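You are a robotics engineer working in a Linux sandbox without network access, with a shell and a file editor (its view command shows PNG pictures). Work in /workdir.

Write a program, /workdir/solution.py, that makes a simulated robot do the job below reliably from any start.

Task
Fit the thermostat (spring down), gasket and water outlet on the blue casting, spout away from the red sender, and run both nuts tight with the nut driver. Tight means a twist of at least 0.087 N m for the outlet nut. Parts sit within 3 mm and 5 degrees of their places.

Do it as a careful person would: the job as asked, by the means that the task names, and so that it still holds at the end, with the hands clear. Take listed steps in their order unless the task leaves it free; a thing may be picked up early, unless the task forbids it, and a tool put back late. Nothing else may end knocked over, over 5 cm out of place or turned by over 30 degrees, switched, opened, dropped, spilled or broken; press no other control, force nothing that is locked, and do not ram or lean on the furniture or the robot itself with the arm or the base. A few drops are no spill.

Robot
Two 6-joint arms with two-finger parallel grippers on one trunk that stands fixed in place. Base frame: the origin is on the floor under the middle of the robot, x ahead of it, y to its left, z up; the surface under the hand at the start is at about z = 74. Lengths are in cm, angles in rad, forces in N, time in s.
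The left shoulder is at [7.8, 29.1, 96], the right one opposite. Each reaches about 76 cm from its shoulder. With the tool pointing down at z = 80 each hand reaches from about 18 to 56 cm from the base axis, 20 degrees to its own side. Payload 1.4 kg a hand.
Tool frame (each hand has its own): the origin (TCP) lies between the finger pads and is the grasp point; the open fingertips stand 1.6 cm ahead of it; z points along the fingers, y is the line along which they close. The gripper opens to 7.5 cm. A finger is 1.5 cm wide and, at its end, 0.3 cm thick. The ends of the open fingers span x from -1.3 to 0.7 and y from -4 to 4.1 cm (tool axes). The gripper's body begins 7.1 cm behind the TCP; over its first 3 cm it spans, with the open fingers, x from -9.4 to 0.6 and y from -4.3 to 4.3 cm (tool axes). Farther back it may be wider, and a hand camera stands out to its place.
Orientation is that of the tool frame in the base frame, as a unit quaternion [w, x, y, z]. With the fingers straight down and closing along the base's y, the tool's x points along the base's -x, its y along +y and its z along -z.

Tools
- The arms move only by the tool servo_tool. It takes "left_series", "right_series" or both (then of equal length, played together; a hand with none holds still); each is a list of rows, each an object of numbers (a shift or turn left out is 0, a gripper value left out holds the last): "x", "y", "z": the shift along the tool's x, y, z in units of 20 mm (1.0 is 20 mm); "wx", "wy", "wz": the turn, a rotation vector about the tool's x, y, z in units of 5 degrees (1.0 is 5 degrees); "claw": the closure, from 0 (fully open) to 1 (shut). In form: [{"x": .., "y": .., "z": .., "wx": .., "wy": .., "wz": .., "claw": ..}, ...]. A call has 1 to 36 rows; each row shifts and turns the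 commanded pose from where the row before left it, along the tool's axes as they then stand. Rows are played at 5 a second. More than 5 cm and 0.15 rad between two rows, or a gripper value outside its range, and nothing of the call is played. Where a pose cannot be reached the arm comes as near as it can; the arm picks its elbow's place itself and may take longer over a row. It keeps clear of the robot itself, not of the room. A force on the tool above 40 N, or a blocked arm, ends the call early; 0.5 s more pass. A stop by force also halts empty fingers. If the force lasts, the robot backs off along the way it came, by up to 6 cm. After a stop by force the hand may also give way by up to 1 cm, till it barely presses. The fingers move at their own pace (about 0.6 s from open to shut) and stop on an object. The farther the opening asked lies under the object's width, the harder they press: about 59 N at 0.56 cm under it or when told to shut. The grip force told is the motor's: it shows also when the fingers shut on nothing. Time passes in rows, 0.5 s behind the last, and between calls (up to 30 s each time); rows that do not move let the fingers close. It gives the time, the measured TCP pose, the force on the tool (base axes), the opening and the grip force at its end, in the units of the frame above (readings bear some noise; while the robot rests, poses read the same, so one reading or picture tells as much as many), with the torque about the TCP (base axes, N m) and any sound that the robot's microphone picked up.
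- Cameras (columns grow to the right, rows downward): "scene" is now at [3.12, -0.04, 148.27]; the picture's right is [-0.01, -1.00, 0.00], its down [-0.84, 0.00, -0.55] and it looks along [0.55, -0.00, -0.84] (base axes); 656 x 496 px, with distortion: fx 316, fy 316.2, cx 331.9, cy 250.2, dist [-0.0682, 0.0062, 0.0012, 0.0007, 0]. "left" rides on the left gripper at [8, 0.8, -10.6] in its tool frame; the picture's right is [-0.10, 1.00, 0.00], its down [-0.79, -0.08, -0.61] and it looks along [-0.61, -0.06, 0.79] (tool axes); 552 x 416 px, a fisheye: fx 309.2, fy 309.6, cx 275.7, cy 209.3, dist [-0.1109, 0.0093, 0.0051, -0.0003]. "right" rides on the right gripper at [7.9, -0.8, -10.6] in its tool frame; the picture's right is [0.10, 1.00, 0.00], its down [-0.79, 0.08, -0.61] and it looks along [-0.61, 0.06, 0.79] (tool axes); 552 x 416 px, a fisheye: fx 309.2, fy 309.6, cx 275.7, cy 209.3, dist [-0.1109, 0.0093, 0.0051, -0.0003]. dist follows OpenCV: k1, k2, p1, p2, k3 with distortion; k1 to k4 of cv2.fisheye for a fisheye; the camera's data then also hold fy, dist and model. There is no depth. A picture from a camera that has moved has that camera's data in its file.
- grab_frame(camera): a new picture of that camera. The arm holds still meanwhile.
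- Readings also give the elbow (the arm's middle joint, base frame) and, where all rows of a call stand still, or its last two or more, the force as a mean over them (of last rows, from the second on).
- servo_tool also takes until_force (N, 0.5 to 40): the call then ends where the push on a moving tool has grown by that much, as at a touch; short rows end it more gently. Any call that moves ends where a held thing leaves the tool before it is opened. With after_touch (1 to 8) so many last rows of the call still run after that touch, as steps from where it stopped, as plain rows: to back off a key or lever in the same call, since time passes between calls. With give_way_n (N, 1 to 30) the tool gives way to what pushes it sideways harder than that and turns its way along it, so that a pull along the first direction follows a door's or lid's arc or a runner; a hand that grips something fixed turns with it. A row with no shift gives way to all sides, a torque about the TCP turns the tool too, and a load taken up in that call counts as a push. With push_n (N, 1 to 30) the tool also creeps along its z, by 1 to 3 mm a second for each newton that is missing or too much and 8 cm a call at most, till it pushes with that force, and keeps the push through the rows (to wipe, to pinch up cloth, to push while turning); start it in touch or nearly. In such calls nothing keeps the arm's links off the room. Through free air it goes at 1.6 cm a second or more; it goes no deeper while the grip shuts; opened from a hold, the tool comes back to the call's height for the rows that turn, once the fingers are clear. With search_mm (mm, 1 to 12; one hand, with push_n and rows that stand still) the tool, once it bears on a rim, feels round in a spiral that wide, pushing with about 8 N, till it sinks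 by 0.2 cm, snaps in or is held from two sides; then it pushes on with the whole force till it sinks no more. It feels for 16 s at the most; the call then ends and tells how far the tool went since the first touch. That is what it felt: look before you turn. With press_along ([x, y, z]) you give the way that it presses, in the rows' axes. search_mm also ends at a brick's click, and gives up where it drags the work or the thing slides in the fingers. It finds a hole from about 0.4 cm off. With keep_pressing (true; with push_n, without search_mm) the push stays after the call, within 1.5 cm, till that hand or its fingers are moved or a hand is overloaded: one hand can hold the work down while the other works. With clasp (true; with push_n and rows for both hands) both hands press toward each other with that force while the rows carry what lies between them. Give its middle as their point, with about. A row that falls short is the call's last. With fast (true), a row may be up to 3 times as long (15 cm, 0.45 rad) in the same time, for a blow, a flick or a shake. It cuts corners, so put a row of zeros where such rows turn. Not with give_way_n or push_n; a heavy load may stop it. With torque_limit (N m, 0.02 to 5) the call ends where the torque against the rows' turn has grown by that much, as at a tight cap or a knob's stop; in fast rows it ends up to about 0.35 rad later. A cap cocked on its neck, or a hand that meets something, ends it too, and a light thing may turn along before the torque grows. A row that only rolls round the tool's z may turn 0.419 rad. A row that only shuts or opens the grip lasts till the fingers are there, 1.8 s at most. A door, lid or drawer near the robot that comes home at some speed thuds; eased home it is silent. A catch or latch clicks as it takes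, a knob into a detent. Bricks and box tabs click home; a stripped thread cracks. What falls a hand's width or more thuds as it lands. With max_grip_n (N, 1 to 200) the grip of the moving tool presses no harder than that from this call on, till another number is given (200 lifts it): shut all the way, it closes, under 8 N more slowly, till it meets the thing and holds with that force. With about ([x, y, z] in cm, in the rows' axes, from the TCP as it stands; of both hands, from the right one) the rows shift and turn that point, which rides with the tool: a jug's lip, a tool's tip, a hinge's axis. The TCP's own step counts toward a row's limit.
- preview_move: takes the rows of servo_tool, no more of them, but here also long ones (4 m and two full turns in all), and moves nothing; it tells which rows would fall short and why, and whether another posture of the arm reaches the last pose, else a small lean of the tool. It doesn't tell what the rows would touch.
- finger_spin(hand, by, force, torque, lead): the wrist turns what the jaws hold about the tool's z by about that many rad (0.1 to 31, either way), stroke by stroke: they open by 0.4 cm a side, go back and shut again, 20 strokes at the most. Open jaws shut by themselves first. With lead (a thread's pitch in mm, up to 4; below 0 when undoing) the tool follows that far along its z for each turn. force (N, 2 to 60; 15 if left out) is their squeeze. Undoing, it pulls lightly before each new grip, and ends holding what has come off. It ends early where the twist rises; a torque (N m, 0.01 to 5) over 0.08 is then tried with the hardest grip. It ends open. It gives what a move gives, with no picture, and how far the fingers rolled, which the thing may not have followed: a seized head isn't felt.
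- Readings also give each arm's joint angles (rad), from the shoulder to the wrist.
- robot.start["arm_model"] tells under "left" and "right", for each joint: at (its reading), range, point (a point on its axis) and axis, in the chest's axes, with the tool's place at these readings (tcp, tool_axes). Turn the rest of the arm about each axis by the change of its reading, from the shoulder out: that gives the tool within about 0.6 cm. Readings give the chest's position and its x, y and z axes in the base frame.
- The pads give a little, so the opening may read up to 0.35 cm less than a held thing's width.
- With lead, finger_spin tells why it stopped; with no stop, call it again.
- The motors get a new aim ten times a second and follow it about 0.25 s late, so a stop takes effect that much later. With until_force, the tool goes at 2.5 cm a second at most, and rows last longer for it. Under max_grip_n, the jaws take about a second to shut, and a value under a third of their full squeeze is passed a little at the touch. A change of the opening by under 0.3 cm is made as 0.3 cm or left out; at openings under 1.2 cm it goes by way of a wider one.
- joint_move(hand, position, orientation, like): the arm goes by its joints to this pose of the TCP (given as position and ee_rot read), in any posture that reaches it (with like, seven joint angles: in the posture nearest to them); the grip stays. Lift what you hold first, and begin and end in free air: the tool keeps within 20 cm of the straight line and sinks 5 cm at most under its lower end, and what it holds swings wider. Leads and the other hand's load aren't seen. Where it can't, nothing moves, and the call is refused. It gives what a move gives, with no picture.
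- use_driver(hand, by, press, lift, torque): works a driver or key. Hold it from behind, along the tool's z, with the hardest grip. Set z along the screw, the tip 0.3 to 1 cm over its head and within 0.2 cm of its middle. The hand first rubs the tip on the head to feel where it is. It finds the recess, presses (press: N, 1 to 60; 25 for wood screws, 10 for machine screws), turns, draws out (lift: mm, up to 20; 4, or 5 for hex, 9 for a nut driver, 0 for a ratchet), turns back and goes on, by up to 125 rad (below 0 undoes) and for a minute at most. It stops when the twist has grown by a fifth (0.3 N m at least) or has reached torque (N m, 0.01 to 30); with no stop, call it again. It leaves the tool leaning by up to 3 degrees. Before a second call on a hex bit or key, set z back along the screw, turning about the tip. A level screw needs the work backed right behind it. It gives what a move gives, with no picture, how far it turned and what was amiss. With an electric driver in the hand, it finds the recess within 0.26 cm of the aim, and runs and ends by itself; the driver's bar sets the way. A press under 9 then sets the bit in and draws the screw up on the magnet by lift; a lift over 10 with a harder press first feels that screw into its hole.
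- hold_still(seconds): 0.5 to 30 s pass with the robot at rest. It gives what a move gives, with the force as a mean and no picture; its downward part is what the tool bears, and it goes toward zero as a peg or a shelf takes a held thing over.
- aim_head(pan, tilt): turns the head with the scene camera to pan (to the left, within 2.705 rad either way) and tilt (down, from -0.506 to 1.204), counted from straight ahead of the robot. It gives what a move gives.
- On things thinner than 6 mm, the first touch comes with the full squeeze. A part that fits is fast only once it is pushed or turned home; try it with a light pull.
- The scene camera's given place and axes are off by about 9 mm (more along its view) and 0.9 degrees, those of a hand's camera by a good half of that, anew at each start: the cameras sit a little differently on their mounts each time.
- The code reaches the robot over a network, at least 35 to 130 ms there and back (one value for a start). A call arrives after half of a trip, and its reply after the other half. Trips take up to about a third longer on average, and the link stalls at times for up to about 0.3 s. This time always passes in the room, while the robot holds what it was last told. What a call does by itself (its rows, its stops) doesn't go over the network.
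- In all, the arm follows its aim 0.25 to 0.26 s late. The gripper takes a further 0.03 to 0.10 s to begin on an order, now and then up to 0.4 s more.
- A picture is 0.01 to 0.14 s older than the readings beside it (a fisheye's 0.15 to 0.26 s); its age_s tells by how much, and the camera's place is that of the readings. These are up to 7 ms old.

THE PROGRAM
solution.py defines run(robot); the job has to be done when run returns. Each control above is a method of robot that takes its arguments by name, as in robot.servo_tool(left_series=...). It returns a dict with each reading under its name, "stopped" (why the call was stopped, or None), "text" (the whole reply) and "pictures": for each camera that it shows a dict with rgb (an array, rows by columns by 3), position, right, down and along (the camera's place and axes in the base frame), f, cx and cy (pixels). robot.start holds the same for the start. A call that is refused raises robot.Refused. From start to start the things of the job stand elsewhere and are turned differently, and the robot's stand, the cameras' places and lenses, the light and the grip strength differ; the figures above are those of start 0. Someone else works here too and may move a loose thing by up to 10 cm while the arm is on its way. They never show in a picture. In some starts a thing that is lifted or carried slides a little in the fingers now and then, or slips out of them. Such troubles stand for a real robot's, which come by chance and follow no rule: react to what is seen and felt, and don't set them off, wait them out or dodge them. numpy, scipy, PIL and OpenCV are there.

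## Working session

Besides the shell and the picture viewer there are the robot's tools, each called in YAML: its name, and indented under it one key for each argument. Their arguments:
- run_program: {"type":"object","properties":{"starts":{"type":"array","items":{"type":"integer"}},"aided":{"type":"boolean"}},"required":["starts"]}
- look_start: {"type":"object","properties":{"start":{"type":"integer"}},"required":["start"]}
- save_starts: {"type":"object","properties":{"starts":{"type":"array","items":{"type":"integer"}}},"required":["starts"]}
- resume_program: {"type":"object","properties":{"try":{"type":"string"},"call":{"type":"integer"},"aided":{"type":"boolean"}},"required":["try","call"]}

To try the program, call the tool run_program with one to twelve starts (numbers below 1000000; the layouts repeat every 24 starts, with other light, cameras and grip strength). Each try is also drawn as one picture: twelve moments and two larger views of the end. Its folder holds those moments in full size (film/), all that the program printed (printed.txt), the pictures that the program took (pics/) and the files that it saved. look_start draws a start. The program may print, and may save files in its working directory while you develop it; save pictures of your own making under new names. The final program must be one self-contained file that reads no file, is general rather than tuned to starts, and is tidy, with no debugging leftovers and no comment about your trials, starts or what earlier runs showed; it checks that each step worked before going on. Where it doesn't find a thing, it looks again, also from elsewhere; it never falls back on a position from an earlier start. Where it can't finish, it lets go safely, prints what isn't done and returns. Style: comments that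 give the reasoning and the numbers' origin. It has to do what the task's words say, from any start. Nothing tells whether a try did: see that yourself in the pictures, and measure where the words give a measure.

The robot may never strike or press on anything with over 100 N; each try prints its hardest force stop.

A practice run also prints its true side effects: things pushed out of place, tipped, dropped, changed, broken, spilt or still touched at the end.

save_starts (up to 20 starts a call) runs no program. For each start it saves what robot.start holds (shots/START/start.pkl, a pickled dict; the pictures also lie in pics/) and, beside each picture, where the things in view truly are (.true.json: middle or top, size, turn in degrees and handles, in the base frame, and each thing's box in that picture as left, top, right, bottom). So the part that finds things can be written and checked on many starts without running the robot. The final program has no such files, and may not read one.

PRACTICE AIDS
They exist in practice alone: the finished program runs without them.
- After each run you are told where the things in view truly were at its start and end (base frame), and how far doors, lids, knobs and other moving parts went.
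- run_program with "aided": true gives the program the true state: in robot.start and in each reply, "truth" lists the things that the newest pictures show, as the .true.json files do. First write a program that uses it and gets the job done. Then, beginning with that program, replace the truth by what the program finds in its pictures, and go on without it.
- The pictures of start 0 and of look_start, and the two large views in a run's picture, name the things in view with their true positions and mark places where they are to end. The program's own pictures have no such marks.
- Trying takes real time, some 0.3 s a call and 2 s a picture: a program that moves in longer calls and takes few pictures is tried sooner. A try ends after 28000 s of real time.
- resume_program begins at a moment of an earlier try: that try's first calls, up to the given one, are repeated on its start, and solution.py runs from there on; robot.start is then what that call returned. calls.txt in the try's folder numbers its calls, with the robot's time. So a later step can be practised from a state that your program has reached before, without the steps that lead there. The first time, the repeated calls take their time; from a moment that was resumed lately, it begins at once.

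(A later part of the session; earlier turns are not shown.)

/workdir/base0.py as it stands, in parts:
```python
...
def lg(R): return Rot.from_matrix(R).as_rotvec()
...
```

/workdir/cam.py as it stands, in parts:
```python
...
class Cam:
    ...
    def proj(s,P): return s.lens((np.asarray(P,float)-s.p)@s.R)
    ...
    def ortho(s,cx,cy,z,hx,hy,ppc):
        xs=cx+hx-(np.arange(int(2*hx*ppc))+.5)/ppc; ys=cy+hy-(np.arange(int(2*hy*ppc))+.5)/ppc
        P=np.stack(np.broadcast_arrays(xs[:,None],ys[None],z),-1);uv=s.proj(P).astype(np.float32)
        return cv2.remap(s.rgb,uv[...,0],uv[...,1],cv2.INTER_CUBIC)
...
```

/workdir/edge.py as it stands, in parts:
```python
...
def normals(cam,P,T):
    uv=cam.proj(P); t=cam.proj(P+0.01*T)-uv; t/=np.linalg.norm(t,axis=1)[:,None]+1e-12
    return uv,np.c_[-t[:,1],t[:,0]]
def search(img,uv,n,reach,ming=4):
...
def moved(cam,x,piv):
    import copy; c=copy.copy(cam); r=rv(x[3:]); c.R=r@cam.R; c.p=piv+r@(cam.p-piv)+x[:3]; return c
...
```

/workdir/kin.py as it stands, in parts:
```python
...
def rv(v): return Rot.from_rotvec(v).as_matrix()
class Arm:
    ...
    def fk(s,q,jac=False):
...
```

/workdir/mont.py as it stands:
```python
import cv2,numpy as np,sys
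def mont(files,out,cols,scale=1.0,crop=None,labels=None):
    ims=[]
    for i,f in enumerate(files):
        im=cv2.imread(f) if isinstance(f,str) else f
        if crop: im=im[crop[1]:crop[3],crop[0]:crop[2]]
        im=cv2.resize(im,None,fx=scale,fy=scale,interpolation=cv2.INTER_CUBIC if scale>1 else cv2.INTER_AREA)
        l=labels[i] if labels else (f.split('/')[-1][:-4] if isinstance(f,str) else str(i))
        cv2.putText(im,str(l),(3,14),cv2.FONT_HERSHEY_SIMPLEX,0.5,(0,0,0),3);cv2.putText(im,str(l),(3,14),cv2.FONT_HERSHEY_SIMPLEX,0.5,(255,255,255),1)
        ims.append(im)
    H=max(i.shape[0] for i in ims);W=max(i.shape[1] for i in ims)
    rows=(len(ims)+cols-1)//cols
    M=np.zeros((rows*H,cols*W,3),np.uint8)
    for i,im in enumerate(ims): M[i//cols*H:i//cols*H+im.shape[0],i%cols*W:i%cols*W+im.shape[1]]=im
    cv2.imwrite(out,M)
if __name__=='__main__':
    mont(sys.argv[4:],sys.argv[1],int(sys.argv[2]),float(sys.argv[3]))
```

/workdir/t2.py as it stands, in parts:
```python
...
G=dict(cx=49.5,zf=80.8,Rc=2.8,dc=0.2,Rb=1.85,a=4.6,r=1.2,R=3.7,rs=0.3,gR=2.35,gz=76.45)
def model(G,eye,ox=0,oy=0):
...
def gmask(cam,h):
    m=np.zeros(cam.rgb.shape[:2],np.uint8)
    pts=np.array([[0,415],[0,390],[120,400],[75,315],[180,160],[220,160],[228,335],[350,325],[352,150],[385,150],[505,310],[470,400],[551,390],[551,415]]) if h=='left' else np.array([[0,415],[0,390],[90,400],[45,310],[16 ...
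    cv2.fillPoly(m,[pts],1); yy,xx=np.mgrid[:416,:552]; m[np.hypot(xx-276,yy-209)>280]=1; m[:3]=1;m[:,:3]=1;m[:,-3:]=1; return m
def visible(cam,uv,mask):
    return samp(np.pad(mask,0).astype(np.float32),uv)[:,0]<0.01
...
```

View /workdir/v/a.png

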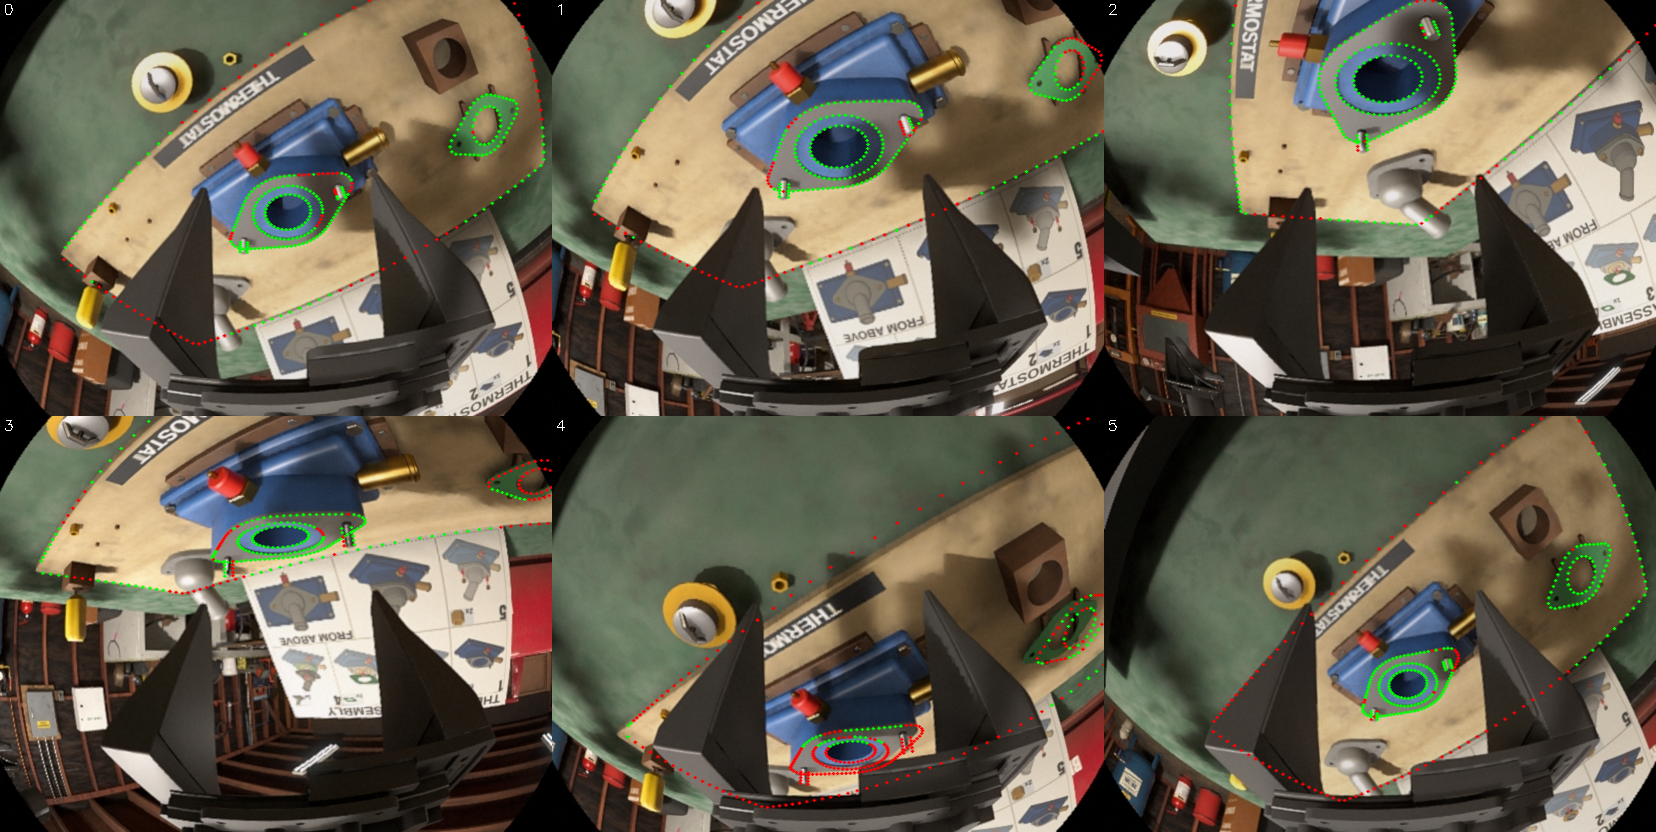

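```bash
cd /workdir; cat > t3.py <<'E'
from t2 import *
F=[list(f) for f in pickle.load(open('fits.pkl','rb')) if f[6]>0.72*f[7] and f[7]>100]
keys=['cx','zf','Rc','dc','Rb','a','r','R','rs','gR']
for it,reach in enumerate((4,3,3,2,2,2)):
    H=np.zeros((len(keys)+3,)*2);g=np.zeros(len(keys)+3);st=[];rr=[]
    for f in F:
        c=f[4];img=c.rgb.astype(np.float32);piv=np.array([G['cx'],2,G['zf']])
        P,T=model(G,c.p);uv,n=normals(c,P,T);off,ok=search(img,uv,n,reach);ok&=visible(c,uv,gmask(c,f[2]))
        J=np.stack([((moved(c,1e-4*e,piv).proj(P)-uv)*n).sum(1)/1e-4 for e in np.eye(6)],1)
        K=np.stack([((c.proj(model({**G,k:G[k]+1e-4},c.p)[0])-uv)*n).sum(1)/1e-4 for k in keys],1)
        K=np.c_[K,((uv-c.c)*n).sum(1),n]*np.r_[np.ones(len(keys)),0,0,0]
        w=ok/(1+(off/(0.2*reach))**2); A=np.linalg.inv(J.T@(J*w[:,None])+np.eye(6)*1e-2);B=J.T@(K*w[:,None]);b=J.T@(w*off)
        H+=K.T@(K*w[:,None])-B.T@A@B; g+=K.T@(w*off)-B.T@A@b; st.append((A,B,b)); rr.append(off[ok])
    d=np.linalg.solve(H+np.eye(len(g))*1e-3,g)
    for f,(A,B,b) in zip(F,st): f[4]=moved(f[4],A@(b-B@d),piv)
    for k,v in zip(keys,d): G[k]+=v
    print(np.median(np.abs(np.concatenate(rr))),{k:round(float(v),3) for k,v in G.items()})
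pickle.dump((G,F),open('fits2.pkl','wb'))
from kin import Arm
from scipy.optimize import least_squares
for run in('005_start2','005_start13'):
    s,_=pickle.load(open(f'runs/{run}/log.pkl','rb'))
    for h in('left','right'):
        FF=[f for f in F if f[0]==run and f[2]==h]; arm=Arm(s['arm_model'][h])
        Q=[np.array(f[5][h+'_joint angles'])[[0,1,3,4,5,6]] for f in FF]
        def pred(x,f,q):
            p,R,J=arm.fk(q,True); c=f[3]; Rc=R.T@c.R; pc=R.T@(c.p-p)
            # gravity moment arms
            tau=J[2]/50
            p2,R2=arm.fk(q+x[:6]+x[12:18]*tau)
            return p2+R2@(pc+x[6:9])+x[18:21],R2@rv(x[9:12])@Rc
        def res(x,sig):
            o=[]
            for f,q in zip(FF,Q):
                p,R=pred(x,f,q); c=f[4]
                # error at a point 13 cm ahead of the camera
                o.append(np.r_[(p+13*R[:,2]-c.p-13*c.R[:,2])/0.1,lg(R@c.R.T)/0.003])
            return np.r_[np.concatenate(o),x/sig]
        for name,sig in(('offs',[.05]*6+[.5]*3+[.01]*3+[1e-5]*6+[1e-4]*3),('offs+grav',[.05]*6+[.5]*3+[.01]*3+[.05]*6+[1e-4]*3),('+base',[.05]*6+[.5]*3+[.01]*3+[.05]*6+[1]*3)):
            sig=np.array(sig); o=least_squares(lambda y:res(y*sig,sig),np.zeros(21),loss='soft_l1'); x=o.x*sig
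            r=o.fun[:-21].reshape(-1,6)
            print(run,h,name,'rms mm',np.sqrt((r[:,:3]**2).mean(0)),'deg',np.degrees(.003*np.sqrt((r[:,3:]**2).mean(0))))
            print('    q',np.degrees(x[:6]),'cam',x[6:9],np.degrees(x[9:12]),'g',np.degrees(x[12:18]),x[18:])
E
python3 t3.py
```

```text
0.28278394043445587 {'cx': 49.473, 'zf': 80.874, 'Rc': 2.802, 'dc': 0.197, 'Rb': 1.855, 'a': 4.622, 'r': 1.214, 'R': 3.721, 'rs': 0.276, 'gR': 2.363, 'gz': 76.45}
0.2395351231098175 {'cx': 49.463, 'zf': 80.913, 'Rc': 2.804, 'dc': 0.197, 'Rb': 1.856, 'a': 4.629, 'r': 1.215, 'R': 3.724, 'rs': 0.271, 'gR': 2.369, 'gz': 76.45}
0.22723393887281418 {'cx': 49.453, 'zf': 80.936, 'Rc': 2.804, 'dc': 0.196, 'Rb': 1.856, 'a': 4.631, 'r': 1.215, 'R': 3.726, 'rs': 0.267, 'gR': 2.369, 'gz': 76.45}
0.21804417669773102 {'cx': 49.449, 'zf': 80.948, 'Rc': 2.805, 'dc': 0.196, 'Rb': 1.856, 'a': 4.632, 'r': 1.213, 'R': 3.724, 'rs': 0.268, 'gR': 2.37, 'gz': 76.45}
0.20876623690128326 {'cx': 49.446, 'zf': 80.956, 'Rc': 2.804, 'dc': 0.196, 'Rb': 1.856, 'a': 4.632, 'r': 1.211, 'R': 3.724, 'rs': 0.269, 'gR': 2.37, 'gz': 76.45}
0.20310674607753754 {'cx': 49.443, 'zf': 80.962, 'Rc': 2.804, 'dc': 0.196, 'Rb': 1.855, 'a': 4.632, 'r': 1.21, 'R': 3.723, 'rs': 0.27, 'gR': 2.37, 'gz': 76.45}
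005_start2 left offs rms mm [1.637 1.155 1.78 ] deg [0.259 0.388 0.331]
    q [ 1.26  -1.47   2.368 -2.824  2.534  3.339] cam [ 0.041 -0.538  0.595] [-0.091 -0.013  0.023] g [ 0. -0. -0. -0.  0. -0.] [-0.  0. -0.]
005_start2 left offs+grav rms mm [1.608 1.295 1.133] deg [0.209 0.402 0.333]
    q [ 1.259 -3.277  4.43  -3.034  2.505  3.333] cam [ 0.04  -0.532  0.63 ] [-0.128 -0.008  0.023] g [-0.    -1.932  3.559 -3.252  0.229 -1.481] [-0.  0. -0.]
005_start2 left +base rms mm [1.102 0.792 1.063] deg [0.119 0.411 0.355]
    q [ 0.798 -0.061  0.479 -2.482  2.525  2.917] cam [-0.143 -0.533  0.604] [0.027 0.005 0.028] g [ 0.    -0.29   0.536 -1.651  1.083 -1.288] [-0.955  0.152  0.164]
005_start2 right offs rms mm [1.47  1.209 1.569] deg [0.207 0.304 0.123]
    q [-0.101 -0.967  1.773 -1.447 -0.085  2.352] cam [-0.064  0.6    0.817] [-0.311 -0.223 -0.023] g [ 0. -0. -0. -0.  0. -0.] [-0. -0. -0.]
005_start2 right offs+grav rms mm [1.65  1.182 1.613] deg [0.183 0.221 0.129]
    q [-0.13  -1.399  1.77  -1.233 -0.037  2.307] cam [-0.043  0.616  0.908] [-0.303 -0.252 -0.026] g [-0.    -0.514  0.567 -2.269  0.317 -0.247] [-0. -0. -0.]
005_start2 right +base rms mm [1.331 1.18  1.62 ] deg [0.183 0.191 0.111]
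    q [ 0.01   0.775 -0.651 -1.066 -0.04   2.449] cam [-0.124  0.54   0.745] [-0.317 -0.187 -0.014] g [ 0.     0.476 -1.199 -1.089  0.698 -0.163] [-0.376 -0.332  0.15 ]
005_start13 left offs rms mm [1.26  1.407 1.807] deg [0.138 0.302 0.452]
    q [-0.297  1.084 -0.925  1.464  0.24  -0.085] cam [-0.211  0.084  0.729] [-0.156  0.293 -0.027] g [-0. -0. -0. -0.  0. -0.] [ 0. -0.  0.]
005_start13 left offs+grav rms mm [1.323 1.198 1.61 ] deg [0.141 0.268 0.456]
    q [-0.304  1.23  -1.857  1.662  0.26  -0.079] cam [-0.207  0.075  0.892] [-0.142  0.294 -0.023] g [-0.     0.395 -1.655  0.026  0.519 -0.856] [ 0. -0.  0.]
005_start13 left +base rms mm [1.173 1.194 1.566] deg [0.131 0.264 0.451]
    q [-0.083  0.964 -1.051  1.092  0.245  0.114] cam [-0.13   0.053  1.074] [-0.219  0.272 -0.023] g [ 0.     0.421 -1.827  0.115 -0.035 -1.015] [0.28  0.076 0.37 ]
005_start13 right offs rms mm [1.622 1.65  2.432] deg [0.295 0.489 0.146]
    q [ 0.113 -1.723  2.943 -2.709 -0.015 -0.174] cam [-0.338  0.293  0.669] [-0.312  0.188 -0.072] g [-0. -0. -0. -0. -0. -0.] [-0. -0. -0.]
005_start13 right offs+grav rms mm [1.83  1.704 2.53 ] deg [0.257 0.414 0.149]
    q [ 0.09  -3.011  3.155 -2.561  0.085 -0.203] cam [-0.308  0.314  0.783] [-0.339  0.145 -0.078] g [-0.    -1.374  0.826 -2.481  0.451 -0.156] [-0. -0. -0.]
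005_start13 right +base rms mm [1.663 1.441 2.662] deg [0.239 0.368 0.136]
    q [-0.059  0.351 -0.265 -2.398  0.149 -0.36 ] cam [-0.432  0.128  0.553] [-0.478  0.166 -0.035] g [ 0.     0.063 -1.372 -1.542  1.213 -0.071] [-0.824 -0.252  0.304]
```

```bash
cd /workdir; cat > t4.py <<'E'
from t2 import *
import copy
G,F=pickle.load(open('fits2.pkl','rb'))
G.update(cx=49.5,zf=81.0,Rc=2.8,dc=.2,Rb=1.85,a=4.6,r=1.2,R=3.7,gR=2.35)
keys=['cx','zf','Rc','Rb','a','R']
def lensd(c,d):
    c=copy.copy(c); c.f=c.f*(1+d[0]); c.c=c.c+d[1:3]*100; c.k=c.k+np.r_[d[3],0,0,0]; return c
for run in('005_start2','005_start13'):
  for h in('left','right'):
    FF=[f for f in F if f[0]==run and f[2]==h]; tot=np.zeros(4); Gl=dict(G)
    for it,reach in enumerate((4,3,3,2,2,2,2,2,2,2)):
        nk=len(keys)+4;H=np.zeros((nk,)*2);g=np.zeros(nk);st=[];rr=[]
        for f in FF:
            c=f[4];img=c.rgb.astype(np.float32);piv=np.array([Gl['cx'],2,Gl['zf']])
            P,T=model(Gl,c.p);uv,n=normals(c,P,T);off,ok=search(img,uv,n,reach);ok&=visible(c,uv,gmask(c,f[2]))
            J=np.stack([((moved(c,1e-4*e,piv).proj(P)-uv)*n).sum(1)/1e-4 for e in np.eye(6)],1)
            K=np.stack([((c.proj(model({**Gl,k:Gl[k]+1e-4},c.p)[0])-uv)*n).sum(1)/1e-4 for k in keys]+[((lensd(c,1e-5*e).proj(P)-uv)*n).sum(1)/1e-5 for e in np.eye(4)],1)
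            w=ok/(1+(off/(0.25*reach))**2); A=np.linalg.inv(J.T@(J*w[:,None])+np.eye(6)*1e-2);B=J.T@(K*w[:,None]);b=J.T@(w*off)
            H+=K.T@(K*w[:,None])-B.T@A@B; g+=K.T@(w*off)-B.T@A@b; st.append((A,B,b)); rr.append(off[ok])
        d=np.linalg.solve(H+np.eye(len(g))*1e-3,g)
        for f,(A,B,b) in zip(FF,st): f[4]=lensd(moved(f[4],A@(b-B@d),piv),d[-4:])
        for k,v in zip(keys,d): Gl[k]+=v
        tot+=d[-4:]
    print(run,h,np.median(np.abs(np.concatenate(rr))),{k:round(float(Gl[k]),3) for k in keys},'df%',tot[0]*100,'dc',tot[1:3]*100,'dk',tot[3], FF[0][3].f,FF[0][3].c,FF[0][3].k)
E
python3 t4.py
```

```text
005_start2 left 0.20245441794395447 {'cx': 49.38, 'zf': 80.98, 'Rc': 2.806, 'Rb': 1.849, 'a': 4.636, 'R': 3.729} df% 0.38222364990318786 dc [-0.822 -0.167] dk -0.0010767986339036157 [309.2 309.6] [275.7 209.3] [-0.111  0.009  0.005 -0.   ]
005_start2 right 0.1668224334716797 {'cx': 49.473, 'zf': 81.044, 'Rc': 2.796, 'Rb': 1.857, 'a': 4.635, 'R': 3.72} df% -0.365901081612599 dc [0.442 0.033] dk -0.0006962035832453608 [309.2 309.6] [275.7 209.3] [-0.111  0.009  0.005 -0.   ]
005_start13 left 0.18954144418239594 {'cx': 49.425, 'zf': 80.967, 'Rc': 2.807, 'Rb': 1.851, 'a': 4.634, 'R': 3.729} df% 0.16706056466448535 dc [-0.338 -0.235] dk 0.00015389067540655605 [309.2 309.6] [275.7 209.3] [-0.111  0.009  0.005 -0.   ]
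005_start13 right 0.19219602644443512 {'cx': 49.43, 'zf': 81.032, 'Rc': 2.79, 'Rb': 1.852, 'a': 4.619, 'R': 3.708} df% -0.44605269301347783 dc [1.692 1.09 ] dk 0.0003200498044633772 [309.2 309.6] [275.7 209.3] [-0.111  0.009  0.005 -0.   ]
```

```bash
cd /workdir; for s in 0 1 5 9 24 48; do python3 -c "
import json
for c in ('scene','left'):
    d=json.load(open('shots/$s/pics/000_%s.json'%c)); print($s,c,d['f'],d['fy'],d['cx'],d['cy'],d['dist'],d['age_s'])
"; done; cat > t5.py <<'E'
from t2 import *
from kin import Arm
from scipy.optimize import least_squares
G,F=pickle.load(open('fits2.pkl','rb'))
for run in('005_start2','005_start13'):
    s,L=pickle.load(open(f'runs/{run}/log.pkl','rb'))
    for h in('left','right'):
        arm=Arm(s['arm_model'][h]); allq={};prev=None
        for t,c,r,m in L:
            if c==h:
                q=np.array(m[h+'_joint angles'])[[0,1,3,4,5,6]]; allq[t]=(q,np.zeros(6) if prev is None else np.clip((q-prev)/0.02,-1,1)); prev=q
        FF=[f for f in F if f[0]==run and f[2]==h]
        def res(x,sig):
            o=[]
            for f in FF:
                q,sg=allq[f[1]]
                p,R,J=arm.fk(q,True); c=f[3]; Rc=R.T@c.R; pc=R.T@(c.p-p)
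                p2,R2=arm.fk(q+x[:6]+x[12:18]*J[2]/50+x[21:27]*sg+x[27:33]*(q-arm.at))
                p,R=p2+R2@(pc+x[6:9])+x[18:21],R2@rv(x[9:12])@Rc; c=f[4]
                o.append(np.r_[(p+13*R[:,2]-c.p-13*c.R[:,2])/0.07,lg(R@c.R.T)/0.003])
            return np.r_[np.concatenate(o),x/sig]
        for name,sig in(('backlash',[.05]*6+[.5]*3+[.01]*3+[.03]*6+[1e-4]*3+[.01]*6+[1e-5]*6),('gain',[.05]*6+[.5]*3+[.01]*3+[.03]*6+[1e-4]*3+[1e-5]*6+[.02]*6)):
            sig=np.array(sig); o=least_squares(lambda y:res(y*sig,sig),np.zeros(33),loss='soft_l1'); x=o.x*sig
            r=o.fun[:-33].reshape(-1,6)
            print(run,h,name,'rms mm',.7*np.sqrt((r[:,:3]**2).mean(0)),'deg',np.degrees(.003*np.sqrt((r[:,3:]**2).mean(0))))
            print('    q',np.degrees(x[:6]),'cam',x[6:9],'g',np.degrees(x[12:18]),'\n     bl',np.degrees(x[21:27]),'gain',x[27:])
E
python3 t5.py
```

```text
0 scene 316.0 316.2 331.9 250.2 [-0.0682, 0.0062, 0.0012, 0.0007, 0] 0.047
0 left 309.2 309.6 275.7 209.3 [-0.1109, 0.0093, 0.0051, -0.0003] 0.205
1 scene 335.1 335.3 331.9 250.2 [-0.0682, 0.0062, 0.0012, 0.0007, 0] 0.054
1 left 309.2 309.6 275.7 209.3 [-0.1109, 0.0093, 0.0051, -0.0003] 0.216
5 scene 353.8 354.0 331.9 250.2 [-0.0682, 0.0062, 0.0012, 0.0007, 0] 0.095
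5 left 309.2 309.6 275.7 209.3 [-0.1109, 0.0093, 0.0051, -0.0003] 0.179
9 scene 375.9 376.1 331.9 250.2 [-0.0682, 0.0062, 0.0012, 0.0007, 0] 0.025
9 left 309.2 309.6 275.7 209.3 [-0.1109, 0.0093, 0.0051, -0.0003] 0.185
24 scene 301.0 301.2 331.9 250.2 [-0.0682, 0.0062, 0.0012, 0.0007, 0] 0.022
24 left 309.2 309.6 275.7 209.3 [-0.1109, 0.0093, 0.0051, -0.0003] 0.202
48 scene 368.4 368.6 331.9 250.2 [-0.0682, 0.0062, 0.0012, 0.0007, 0] 0.039
48 left 309.2 309.6 275.7 209.3 [-0.1109, 0.0093, 0.0051, -0.0003] 0.233
005_start2 left backlash rms mm [1.537 1.263 1.128] deg [0.227 0.405 0.302]
    q [ 1.265 -3.339  4.255 -2.994  2.458  3.345] cam [ 0.004 -0.525  0.667] g [ 0.    -1.911  3.066 -2.54   0.651 -0.528] 
     bl [ 0.059  0.028  0.058  0.027 -0.048 -0.047] gain [ 0.  0. -0.  0. -0. -0.]
005_start2 left gain rms mm [1.218 0.941 1.006] deg [0.187 0.408 0.252]
    q [ 1.11  -2.052  2.985 -3.503  2.471  3.238] cam [-0.096 -0.59   0.845] g [ 0.    -0.152  0.333  1.029  2.126 -0.438] 
     bl [-0. -0.  0. -0.  0.  0.] gain [ 0.022 -0.008 -0.021 -0.024 -0.01  -0.002]
005_start2 right backlash rms mm [1.394 1.188 1.265] deg [0.16  0.241 0.118]
    q [-0.118 -1.758  2.27  -1.492 -0.072  2.299] cam [-0.081  0.611  0.818] g [-0.    -0.826  0.728 -0.892  0.251  0.223] 
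     bl [-0.037 -0.243 -0.442 -0.395 -0.068 -0.067] gain [ 0. -0. -0. -0.  0.  0.]
005_start2 right gain rms mm [1.205 0.911 1.225] deg [0.183 0.216 0.13 ]
    q [-0.106 -0.633  2.272 -2.317  0.223  2.39 ] cam [-0.085  0.545  0.811] g [ 0.    -0.642  1.125  0.234 -0.293 -0.139] 
     bl [-0. -0.  0. -0. -0. -0.] gain [ 0.014 -0.035 -0.028 -0.024  0.006 -0.   ]
005_start13 left backlash rms mm [1.429 0.889 1.474] deg [0.125 0.266 0.45 ]
    q [-0.312  1.682 -1.889  1.612  0.262 -0.096] cam [-0.159  0.061  0.756] g [ 0.     0.577 -1.341 -0.12   1.152  0.132] 
     bl [-0.175 -0.012  0.11   0.075 -0.175 -0.057] gain [ 0. -0.  0. -0. -0. -0.]
005_start13 left gain rms mm [1.246 1.144 1.545] deg [0.142 0.256 0.445]
    q [-0.3    0.582 -1.904  1.985  0.25  -0.118] cam [-0.184  0.075  1.009] g [-0.    -0.043 -1.441  0.412  1.354 -0.237] 
     bl [-0. -0.  0. -0. -0.  0.] gain [-0.003  0.01   0.008 -0.001 -0.007 -0.001]
005_start13 right backlash rms mm [1.441 1.698 2.447] deg [0.258 0.467 0.146]
    q [ 0.108 -3.48   3.817 -2.792 -0.061 -0.222] cam [-0.345  0.286  0.687] g [-0.    -1.825  1.291 -0.5   -0.27   0.183] 
     bl [-0.044 -0.174 -0.349 -0.419 -0.021 -0.063] gain [ 0. -0. -0. -0. -0.  0.]
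005_start13 right gain rms mm [1.477 1.325 2.228] deg [0.267 0.397 0.174]
    q [ 0.193 -2.217  4.016 -3.855  0.367 -0.132] cam [-0.348  0.194  0.677] g [-0.    -1.316  1.557  0.528 -0.064 -0.089] 
     bl [-0. -0.  0. -0. -0. -0.] gain [ 0.013 -0.037 -0.032 -0.029  0.004 -0.001]
```

```bash
cd /workdir; cat > t6.py <<'E'
from edge import *
from mont import mont
G,F=pickle.load(open('fits2.pkl','rb'))
C={(f[0][9:],f[1]):f[4] for f in F}
def og(c,cx,cy,z,hx,hy,ppc):
    im=c.ortho(cx+49.5,cy+2,z,hx,hy,ppc)[...,::-1].copy()
    for x in range(int(cx-hx),int(cx+hx)+1):
        for y in range(int(cy-hy),int(cy+hy)+1):
            cv2.circle(im,(int((cy+hy-y)*ppc),int((cx+hx-x)*ppc)),1 if x%5 or y%5 else 2,(255,255,255) if x%5 or y%5 else (0,0,255),-1)
            if x%5==0 and y%5==0: cv2.putText(im,f'{x},{y}',(int((cy+hy-y)*ppc)+3,int((cx+hx-x)*ppc)-3),0,0.4,(0,255,255),1)
    return im
if __name__=='__main__':
    mont([og(C['2','left3'],-3,0,75.5,8,13,32),og(C['2','left3'],-3,0,76.7,8,13,32),og(C['2','left16'],0,19,75.5,8,13,32),og(C['2','right16'],-3,-21,75.5,8,13,32)],'v/a.png',2)
E
python3 t6.py
```

```text
(no output)
```

View /workdir/v/a.png

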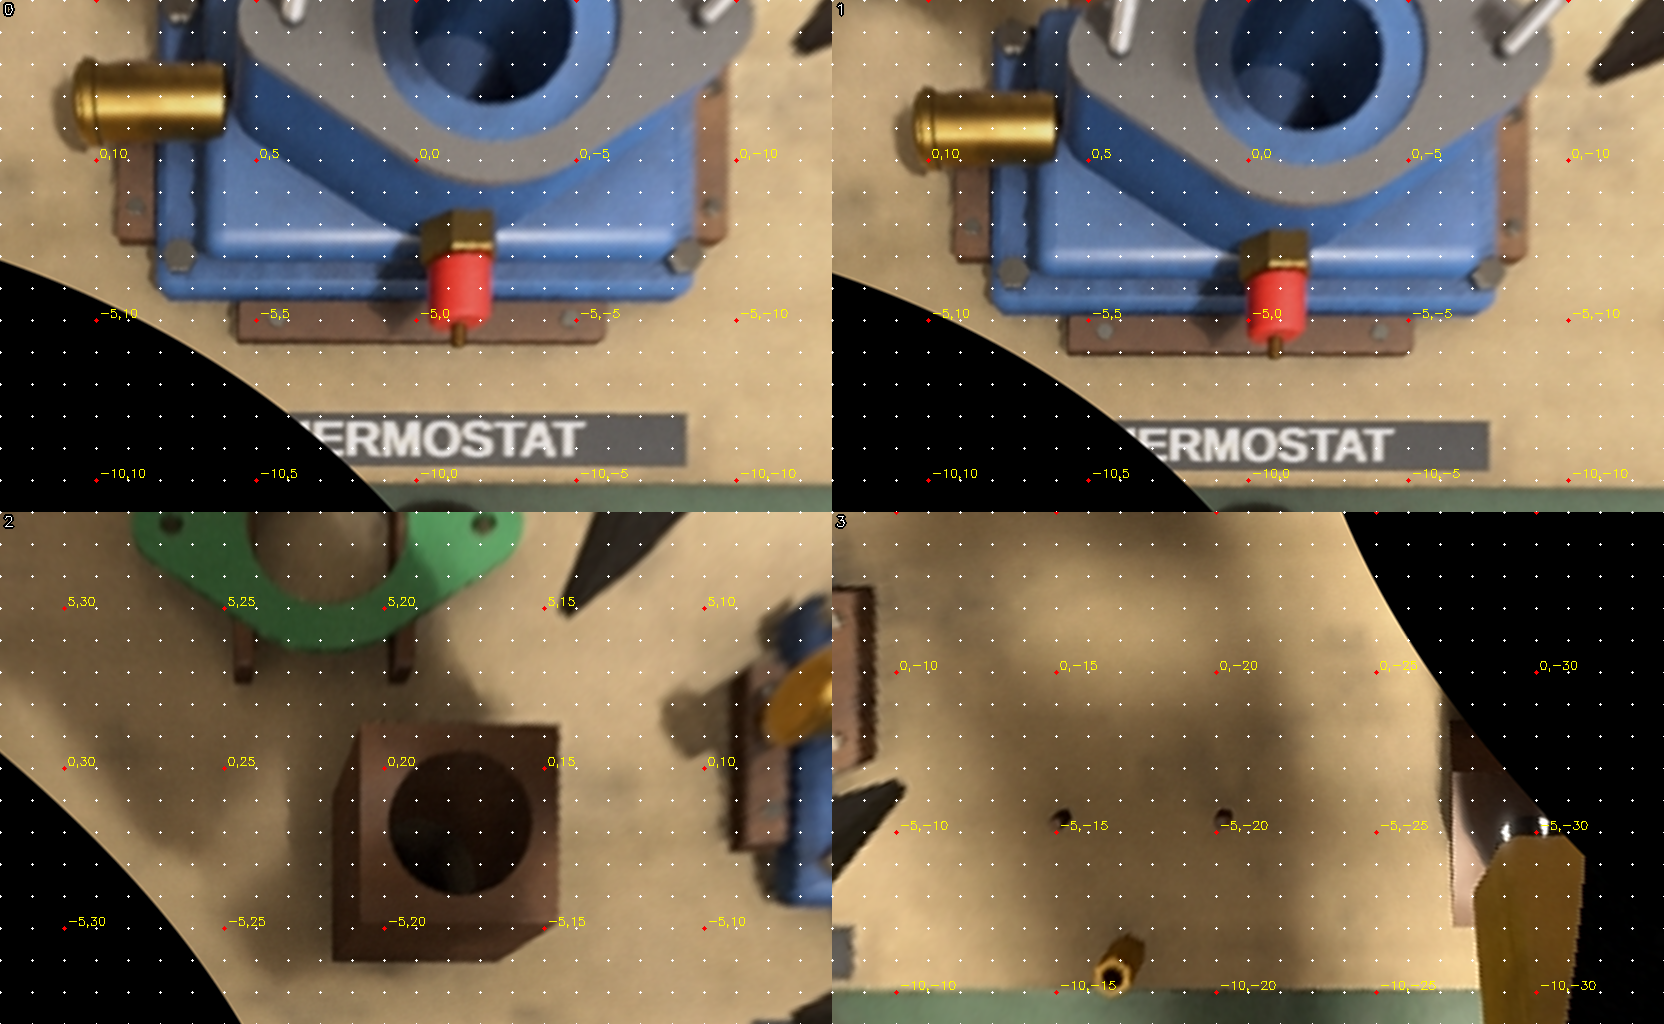

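```bash
cd /workdir; mkdir -p src; cat > src/10_geometry.py <<'E'
import copy

import cv2
import numpy as np
from scipy.spatial import ConvexHull
from scipy.spatial.transform import Rotation

DEG = np.pi / 180
X, Y, Z = np.eye(3)


class Failed(Exception):
    """A step could not be done."""


# ---------------------------------------------------------------- poses (4 x 4 matrices, cm)

def unit(v):
    v = np.asarray(v, float)
    return v / (np.linalg.norm(v, axis=-1, keepdims=True) + 1e-12)


def frame(p=(0, 0, 0), rot=None):
    t = np.eye(4)
    t[:3, 3] = p
    if rot is not None:
        t[:3, :3] = rot
    return t


def shift(x, y, z):
    return frame((x, y, z))


def turn(axis, angle=1.0):
    return frame(rot=cv2.Rodrigues(np.asarray(axis, float) * angle)[0])


def rotvec(t):
    return Rotation.from_matrix(t[:3, :3]).as_rotvec()


def inv(t):
    return frame(-t[:3, :3].T @ t[:3, 3], t[:3, :3].T)


def apply(t, points):
    return np.asarray(points, float) @ t[:3, :3].T + t[:3, 3]


def screw(v):
    """The pose that shifts by v[:3] and turns by the rotation vector v[3:]."""
    return frame(v[:3], cv2.Rodrigues(np.asarray(v[3:], float))[0])


def unscrew(t):
    return np.r_[t[:3, 3], rotvec(t)]


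def about(point, t):
    """The motion t, taken about a point instead of the origin."""
    return frame(point) @ t @ frame(-np.asarray(point, float))


def blend(a, b, s):
    return frame(a[:3, 3] + s * (b[:3, 3] - a[:3, 3]), (a @ turn(rotvec(inv(a) @ b), s))[:3, :3])


def gap(a, b):
    """Distance and angle between two poses."""
    return np.linalg.norm(a[:3, 3] - b[:3, 3]), np.linalg.norm(rotvec(inv(a) @ b))


def wrap(angle, period=2 * np.pi):
    return (angle + period / 2) % period - period / 2


def yaw_of(t):
    return np.arctan2(t[1, 0] - t[0, 1], t[0, 0] + t[1, 1])


def tilt_of(t):
    return np.arccos(np.clip(t[2, 2], -1, 1))


DOWN = np.diag([-1.0, 1.0, -1.0, 1.0])


def tool_pose(point, heading, lean):
    """Fingers down at a point, then leaning so that they point along the heading; the jaws stay level."""
    return frame(point) @ turn(Z, heading) @ turn(Y, -lean) @ DOWN


class Linkage:
    """Closed-form kinematics of one arm. Its angles are: base yaw, shoulder, elbow, wrist pitch, wrist swing, roll."""

    def __init__(self, model, chest):
        used = [0, 1, 3, 4, 5, 6]
        at, limits = np.array(model['at'])[used], np.array(model['range'])[used]
        points, axes = np.array(model['point'])[used], unit(np.array(model['axis'])[used])
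        # Turn the model into the posture with the upper arm upright and the tool down; read the links off there.
        home = np.array([0, 0, 1, 1, 1, 0]) * np.pi / 2
        t = frame(chest)
        for i in range(6):
            step = about(points[i], turn(axes[i], home[i] - at[i]))
            points[i], axes[i] = apply(t, points[i]), t[:3, :3] @ axes[i]
            t = t @ step
        tcp = apply(t, model['tcp'])
        wrist = np.r_[points[5, :2], points[4, 2]]
        self.root = np.r_[points[0, :2], points[1, 2]]
        self.offset = points[1, 0] - points[0, 0]
        self.upper = points[2, 2] - points[1, 2]
        fore = points[3] - points[2]
        self.fore, self.bend = np.hypot(fore[0], fore[2]), np.arctan2(fore[0], fore[2])
        self.drop = points[3, 2] - wrist[2]
        self.wrist = (wrist - tcp) * [-1, 0, -1]
        signs = np.sign((axes * [Z, Y, Y, Y, X, Z]).sum(1))
        self.limits = np.sort((limits - home[:, None]) * signs[:, None], axis=1)
        self.limits[2, 0] = max(self.limits[2, 0], 0.3 - self.bend)      # never a straight elbow

    def joints(self, q):
        """Shoulder, elbow, forearm's end and wrist."""
        pitch = np.array([q[1], q[1] + q[2] + self.bend, q[1] + q[2] + q[3] + np.pi])
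        links = np.array([self.upper, self.fore, self.drop])
        r = self.offset + np.r_[0, np.cumsum(links * np.sin(pitch))]
        return self.root + np.c_[r * np.cos(q[0]), r * np.sin(q[0]), np.r_[0, np.cumsum(links * np.cos(pitch))]]

    def forward(self, q):
        rot = (turn(Z, q[0]) @ turn(Y, q[1] + q[2] + q[3]) @ turn(X, q[4]) @ turn(Z, q[5]) @ DOWN)[:3, :3]
        return frame(self.joints(q)[3] - rot @ self.wrist, rot)

    def inverse(self, t):
        """Angles for one pose or a stack of them; nan where the arm is too short."""
        t = np.asarray(t)
        w = t[..., :3, :3] @ self.wrist + t[..., :3, 3] - self.root
        yaw = np.arctan2(w[..., 1], w[..., 0])
        c, s = np.cos(yaw)[..., None], np.sin(yaw)[..., None]
        m = t[..., :3, :3] * [-1, 1, -1]
        ahead, side, up = c * m[..., 0, :] + s * m[..., 1, :], c * m[..., 1, :] - s * m[..., 0, :], m[..., 2, :]
        pitch = np.arctan2(ahead[..., 2], up[..., 2])
        swing = -np.arcsin(np.clip(side[..., 2], -1, 1))
        roll = np.arctan2(side[..., 0], side[..., 1])
        r = np.hypot(w[..., 0], w[..., 1]) - self.offset + self.drop * np.sin(pitch)
        h = w[..., 2] + self.drop * np.cos(pitch)
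        with np.errstate(invalid='ignore'):
            knee = np.arccos((r * r + h * h - self.upper ** 2 - self.fore ** 2) / (2 * self.upper * self.fore))
        shoulder = np.arctan2(r, h) - np.arctan2(self.fore * np.sin(knee), self.upper + self.fore * np.cos(knee))
        elbow = knee - self.bend
        return np.stack([yaw, shoulder, elbow, pitch - shoulder - elbow, swing, roll], -1)

    def room(self, q):
        """How far (rad) the nearest joint is from its end; negative out of reach."""
        return np.nan_to_num(np.minimum(q - self.limits[:, 0], self.limits[:, 1] - q).min(-1), nan=-1.0)
E
cat > t7.py <<'E'
exec(open('src/10_geometry.py').read())
import pickle
np.set_printoptions(precision=3,suppress=True,linewidth=160)
s,L=pickle.load(open('runs/005_start2/log.pkl','rb'))
for h in('left','right'):
    k=Linkage(s['arm_model'][h],s['chest position']); print(vars(k))
    for t,c,r,m in L[1:36:3]:
        if c!=h: continue
        q=m[h+'_ee_rot'];T=frame(m[h+'_position'],Rotation.from_quat([q[1],q[2],q[3],q[0]]).as_matrix())
        u=k.inverse(T); j=np.array(m[h+'_joint angles'])[[0,1,3,4,5,6]]-np.array([0,0,1,1,1,0])*np.pi/2
        cam=r['pictures'][h]; C=frame(cam['position'],Rotation.from_matrix(np.c_[cam['right'],cam['down'],cam['along']]).as_matrix())
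        print(u,np.abs(u)-np.abs(j),np.array(gap(k.forward(u),T)),unscrew(inv(T)@C))
E
python3 t7.py
```

```text
{'root': array([ 6.  , 30.  , 95.99]), 'offset': np.float64(1.9948173846703812), 'upper': np.float64(26.4014955028334), 'fore': np.float64(25.228725684056567), 'bend': np.float64(1.3304950180306947), 'drop': np.float64(7.403443458834687), 'wrist': array([ -4.406,   0.   , -16.632]), 'limits': array([[-3.019,  2.583],
       [-1.536,  2.059],
       [-1.03 ,  1.484],
       [-3.107, -0.035],
       [-1.536,  1.536],
       [-2.059,  2.059]])}
[-0.569  0.909 -0.747 -0.16  -0.001  0.001] [ 0.     0.001  0.002 -0.003 -0.001 -0.001] [0. 0.] [  7.899   0.782 -10.665  -0.497  -0.548   1.598]
[-0.571  0.838 -0.539 -0.553 -0.003 -0.003] [ 0.     0.     0.003 -0.001 -0.001  0.   ] [0. 0.] [  7.912   0.778 -10.66   -0.498  -0.547   1.601]
[-0.519  0.758 -0.368 -0.817 -0.31  -0.592] [ 0.001  0.001  0.001 -0.002  0.001  0.   ] [0. 0.] [  7.934   0.772 -10.636  -0.497  -0.546   1.6  ]
[-0.571  0.342  0.476 -1.594  0.007  0.005] [-0.    -0.002  0.001 -0.     0.002  0.002] [0. 0.] [  7.883   0.807 -10.613  -0.496  -0.546   1.601]
[-0.572  0.702 -0.052 -0.649 -0.002  0.   ] [ 0.    -0.001 -0.001  0.001 -0.001  0.   ] [0. 0.] [  7.918   0.796 -10.701  -0.496  -0.547   1.6  ]
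[-0.562  0.796 -0.596 -0.041 -0.013 -0.152] [ 0.     0.     0.002 -0.     0.001  0.   ] [0. 0.] [  7.934   0.767 -10.687  -0.497  -0.548   1.6  ]
{'root': array([  6.  , -30.  ,  95.99]), 'offset': np.float64(1.9952944605177798), 'upper': np.float64(26.405843472533874), 'fore': np.float64(25.225275023173925), 'bend': np.float64(1.3309161879054), 'drop': np.float64(7.3965700489961534), 'wrist': array([ -4.393,   0.   , -16.629]), 'limits': array([[-2.583,  3.019],
       [-1.536,  2.059],
       [-1.031,  1.484],
       [-3.107, -0.035],
       [-1.536,  1.536],
       [-2.059,  2.059]])}
[ 0.634  1.055 -1.017 -0.052  0.002 -0.012] [ 0.    -0.003 -0.002  0.001  0.     0.   ] [0. 0.] [  8.003  -0.798 -10.569  -0.534  -0.484   1.414]
[ 0.655  1.025 -0.895 -0.253  0.235  1.141] [ 0.001 -0.005 -0.006  0.005 -0.001  0.   ] [0. 0.] [  8.002  -0.741 -10.574  -0.535  -0.482   1.415]
[ 0.689  0.705 -0.232 -0.992  0.13   0.232] [ 0.     0.     0.001 -0.001 -0.001  0.   ] [0. 0.] [  8.055  -0.782 -10.562  -0.535  -0.483   1.414]
[ 0.456  0.612  0.028 -1.065  0.678  0.963] [ 0.     0.001 -0.001  0.     0.001 -0.   ] [0. 0.] [  8.047  -0.756 -10.64   -0.535  -0.482   1.414]
[ 0.551  0.852 -0.297 -0.571  0.01   1.008] [-0.001 -0.     0.002 -0.001 -0.001 -0.001] [0. 0.] [  7.995  -0.741 -10.552  -0.534  -0.484   1.413]
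[ 0.612  0.904 -0.785 -0.035 -0.151  0.839] [ 0.001 -0.002 -0.001  0.     0.001  0.001] [0. 0.] [  7.993  -0.73  -10.541  -0.534  -0.483   1.415]
```

```bash
cd /workdir; cat > e3.py <<'E'
import pickle,time
np.set_printoptions(precision=2,suppress=True,linewidth=160)
def rd(r,h):
    q=r[h+'_ee_rot']; return frame(r[h+'_position'],Rotation.from_quat([q[1],q[2],q[3],q[0]]).as_matrix())
class H:
    def __init__(s,robot,h,log):
        s.robot=robot;s.h=h;s.k=Linkage(robot.start['arm_model'][h],robot.start['chest position']);s.sent=rd(robot.start,h);s.read=s.sent;s.log=log;s.r=robot.start
    def play(s,poses,claw=None,**kw):
        rows=[]
        for t in poses:
            v=unscrew(inv(s.sent)@t); s.sent=t
            row=dict(zip(('x','y','z','wx','wy','wz'),map(float,np.r_[v[:3]/2,v[3:]/(5*DEG)])))
            if claw is not None: row['claw']=claw
            rows.append(row)
        for i in range(0,len(rows),36): r=s.robot.servo_tool(**{s.h+'_series':rows[i:i+36]},**kw)
        s.r=r;s.read=rd(r,s.h)
        if r['stopped'] or gap(s.read,s.sent)[0]>0.8: print('!!',r['stopped'],s.read[:3,3],s.sent[:3,3]); s.sent=s.read
        return r
    def go(s,t,claw=None,settle=1,joint=True):
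        a,b=s.k.inverse(s.sent),s.k.inverse(t)
        if s.k.room(b)<0.01: print('unreachable',s.h,t[:3,3],b); return
        f=(lambda u:s.k.forward(a+u*(b-a))) if joint else (lambda u,t0=s.sent:blend(t0,t,u))
        n=1
        while True:
            P=[f(u) for u in np.linspace(0,1,n+1)]; g=np.array([gap(P[i],P[i+1]) for i in range(n)]).max(0)
            if g[0]<3.5 and g[1]<0.14: break
            n+=1
        return s.play(P[1:]+[t]*settle,claw)
    def snap(s,tag): s.log.append((tag,s.h,s.robot.grab_frame(camera=s.h),s.r))
def tp(p,hd,ln): return tool_pose(p,hd*DEG,ln*DEG)
def run(robot):
    log=[];L=H(robot,'left',log);R=H(robot,'right',log)
    R.go(tp([25,-42,98],0,0))
    rng=np.random.default_rng(0)
    # settling tests
    for i in range(4):
        t=tp([42+rng.uniform(-3,3),8+rng.uniform(-3,3),92+rng.uniform(-2,2)],-30,25); L.go(t,settle=1); e=[L.read[:3,3]-t[:3,3]]
        for j in range(4):
            L.play([frame(-e[-1])@L.sent]*2); e.append(L.read[:3,3]-t[:3,3])
        print('iter',*[10*x for x in e])
    for amp,hold in((0.4,1),(0.4,2),(0.8,1)):
      for i in range(3):
        t=tp([42+rng.uniform(-3,3),8+rng.uniform(-3,3),92+rng.uniform(-2,2)],-30,25); L.go(t,settle=1); e0=unscrew(L.read@inv(t))[3:]/DEG,(L.read[:3,3]-t[:3,3])*10
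        q=L.k.inverse(t); P=[L.k.forward(q+a*amp*DEG*np.array([.5,.5,-.7,1,1,1])) for a in(1,-.8,.6,-.45,.3,-.15) for _ in range(hold)]
        L.play(P+[t]); print('dither',amp,hold,e0[1],e0[0],'->',(L.read[:3,3]-t[:3,3])*10,unscrew(L.read@inv(t))[3:]/DEG)
    t=L.sent
    for s_ in (0.5,0.5,1,2):
        L.read=rd(robot.hold_still(seconds=s_),'left'); print('creep',(L.read[:3,3]-t[:3,3])*10)
    # gripper from the side
    L.go(tp([28,9,90],0,0)); R.go(tp([28,-8,92],70,45)); R.go(tp([29,0,88],80,45)); R.snap('g_side_open'); L.snap('own_open')
    L.go(L.sent,claw=1,settle=4); R.snap('g_side_shut'); L.snap('own_shut')
    L.go(tp([28,9,90],-90,0)); R.snap('g_front_shut')
    L.go(L.sent,claw=.8,settle=4); R.snap('g_front_15'); L.snap('own_15')
    L.go(tp([28,9,90],-135,0)); R.snap('g_diag_15')
    L.go(tp([28,20,90],-100,0),claw=0);L.go(tp([28,18,88],0,0)); R.snap('g_far')
    L.go(tp([25,42,98],0,0))
    # thermostat, low views
    R.go(tp([30,-5,88],40,30))
    for i,(hd,ln) in enumerate(((20,40),(80,45))):
        d=np.array([np.cos(hd*DEG),np.sin(hd*DEG),0]); R.go(tp(np.array([35.2,-0.1,83])-5*d,hd,ln)); R.go(tp(np.array([35.2,-0.1,77.6])-4.5*d,hd,ln),joint=False); R.snap(f'th{i}'); R.go(shift(0,0,7)@R.sent,joint=False)
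    # outlet
    for i,(p,hd,ln) in enumerate((([52,-17,82],5,45),([54.5,-22,81],45,55),([59,-17,87],12,22),([56,-23,82],65,40))):
        R.go(tp([p[0]-2,p[1],92],hd,ln)); R.go(tp(p,hd,ln),joint=False); R.snap(f'out{i}'); R.go(shift(-2,0,6)@R.sent,joint=False)
    # driver: lift and show to the other hand
    R.go(tp([44,-27,93],0,25)); R.go(tp([46,-27,88.5],0,25)); R.snap('drv_hover'); R.go(tp([46,-27,82.5],0,25),joint=False); R.snap('drv_low')
    R.go(R.sent,claw=1,settle=4); print(R.r['right_opening'],R.r['right_grip_force']); R.snap('drv_grip')
    R.go(shift(0,0,6)@R.sent,joint=False); R.snap('drv_up'); print([t for t in log[-1][2]['truth'] if 'driver' in t['name']],R.read[:3,3])
    R.go(tp([30,-5,97],30,25)); L.go(tp([30,10,92],-80,45)); L.go(tp([30,3,90],-85,45)); L.snap('drv_side'); R.snap('drv_own')
    R.go(tp([30,-6,93],80,70)); L.snap('drv_end')
    pickle.dump((robot.start,log),open('log.pkl','wb'))
E
cat src/10_geometry.py e3.py > solution.py
```

```text
(no output)
```

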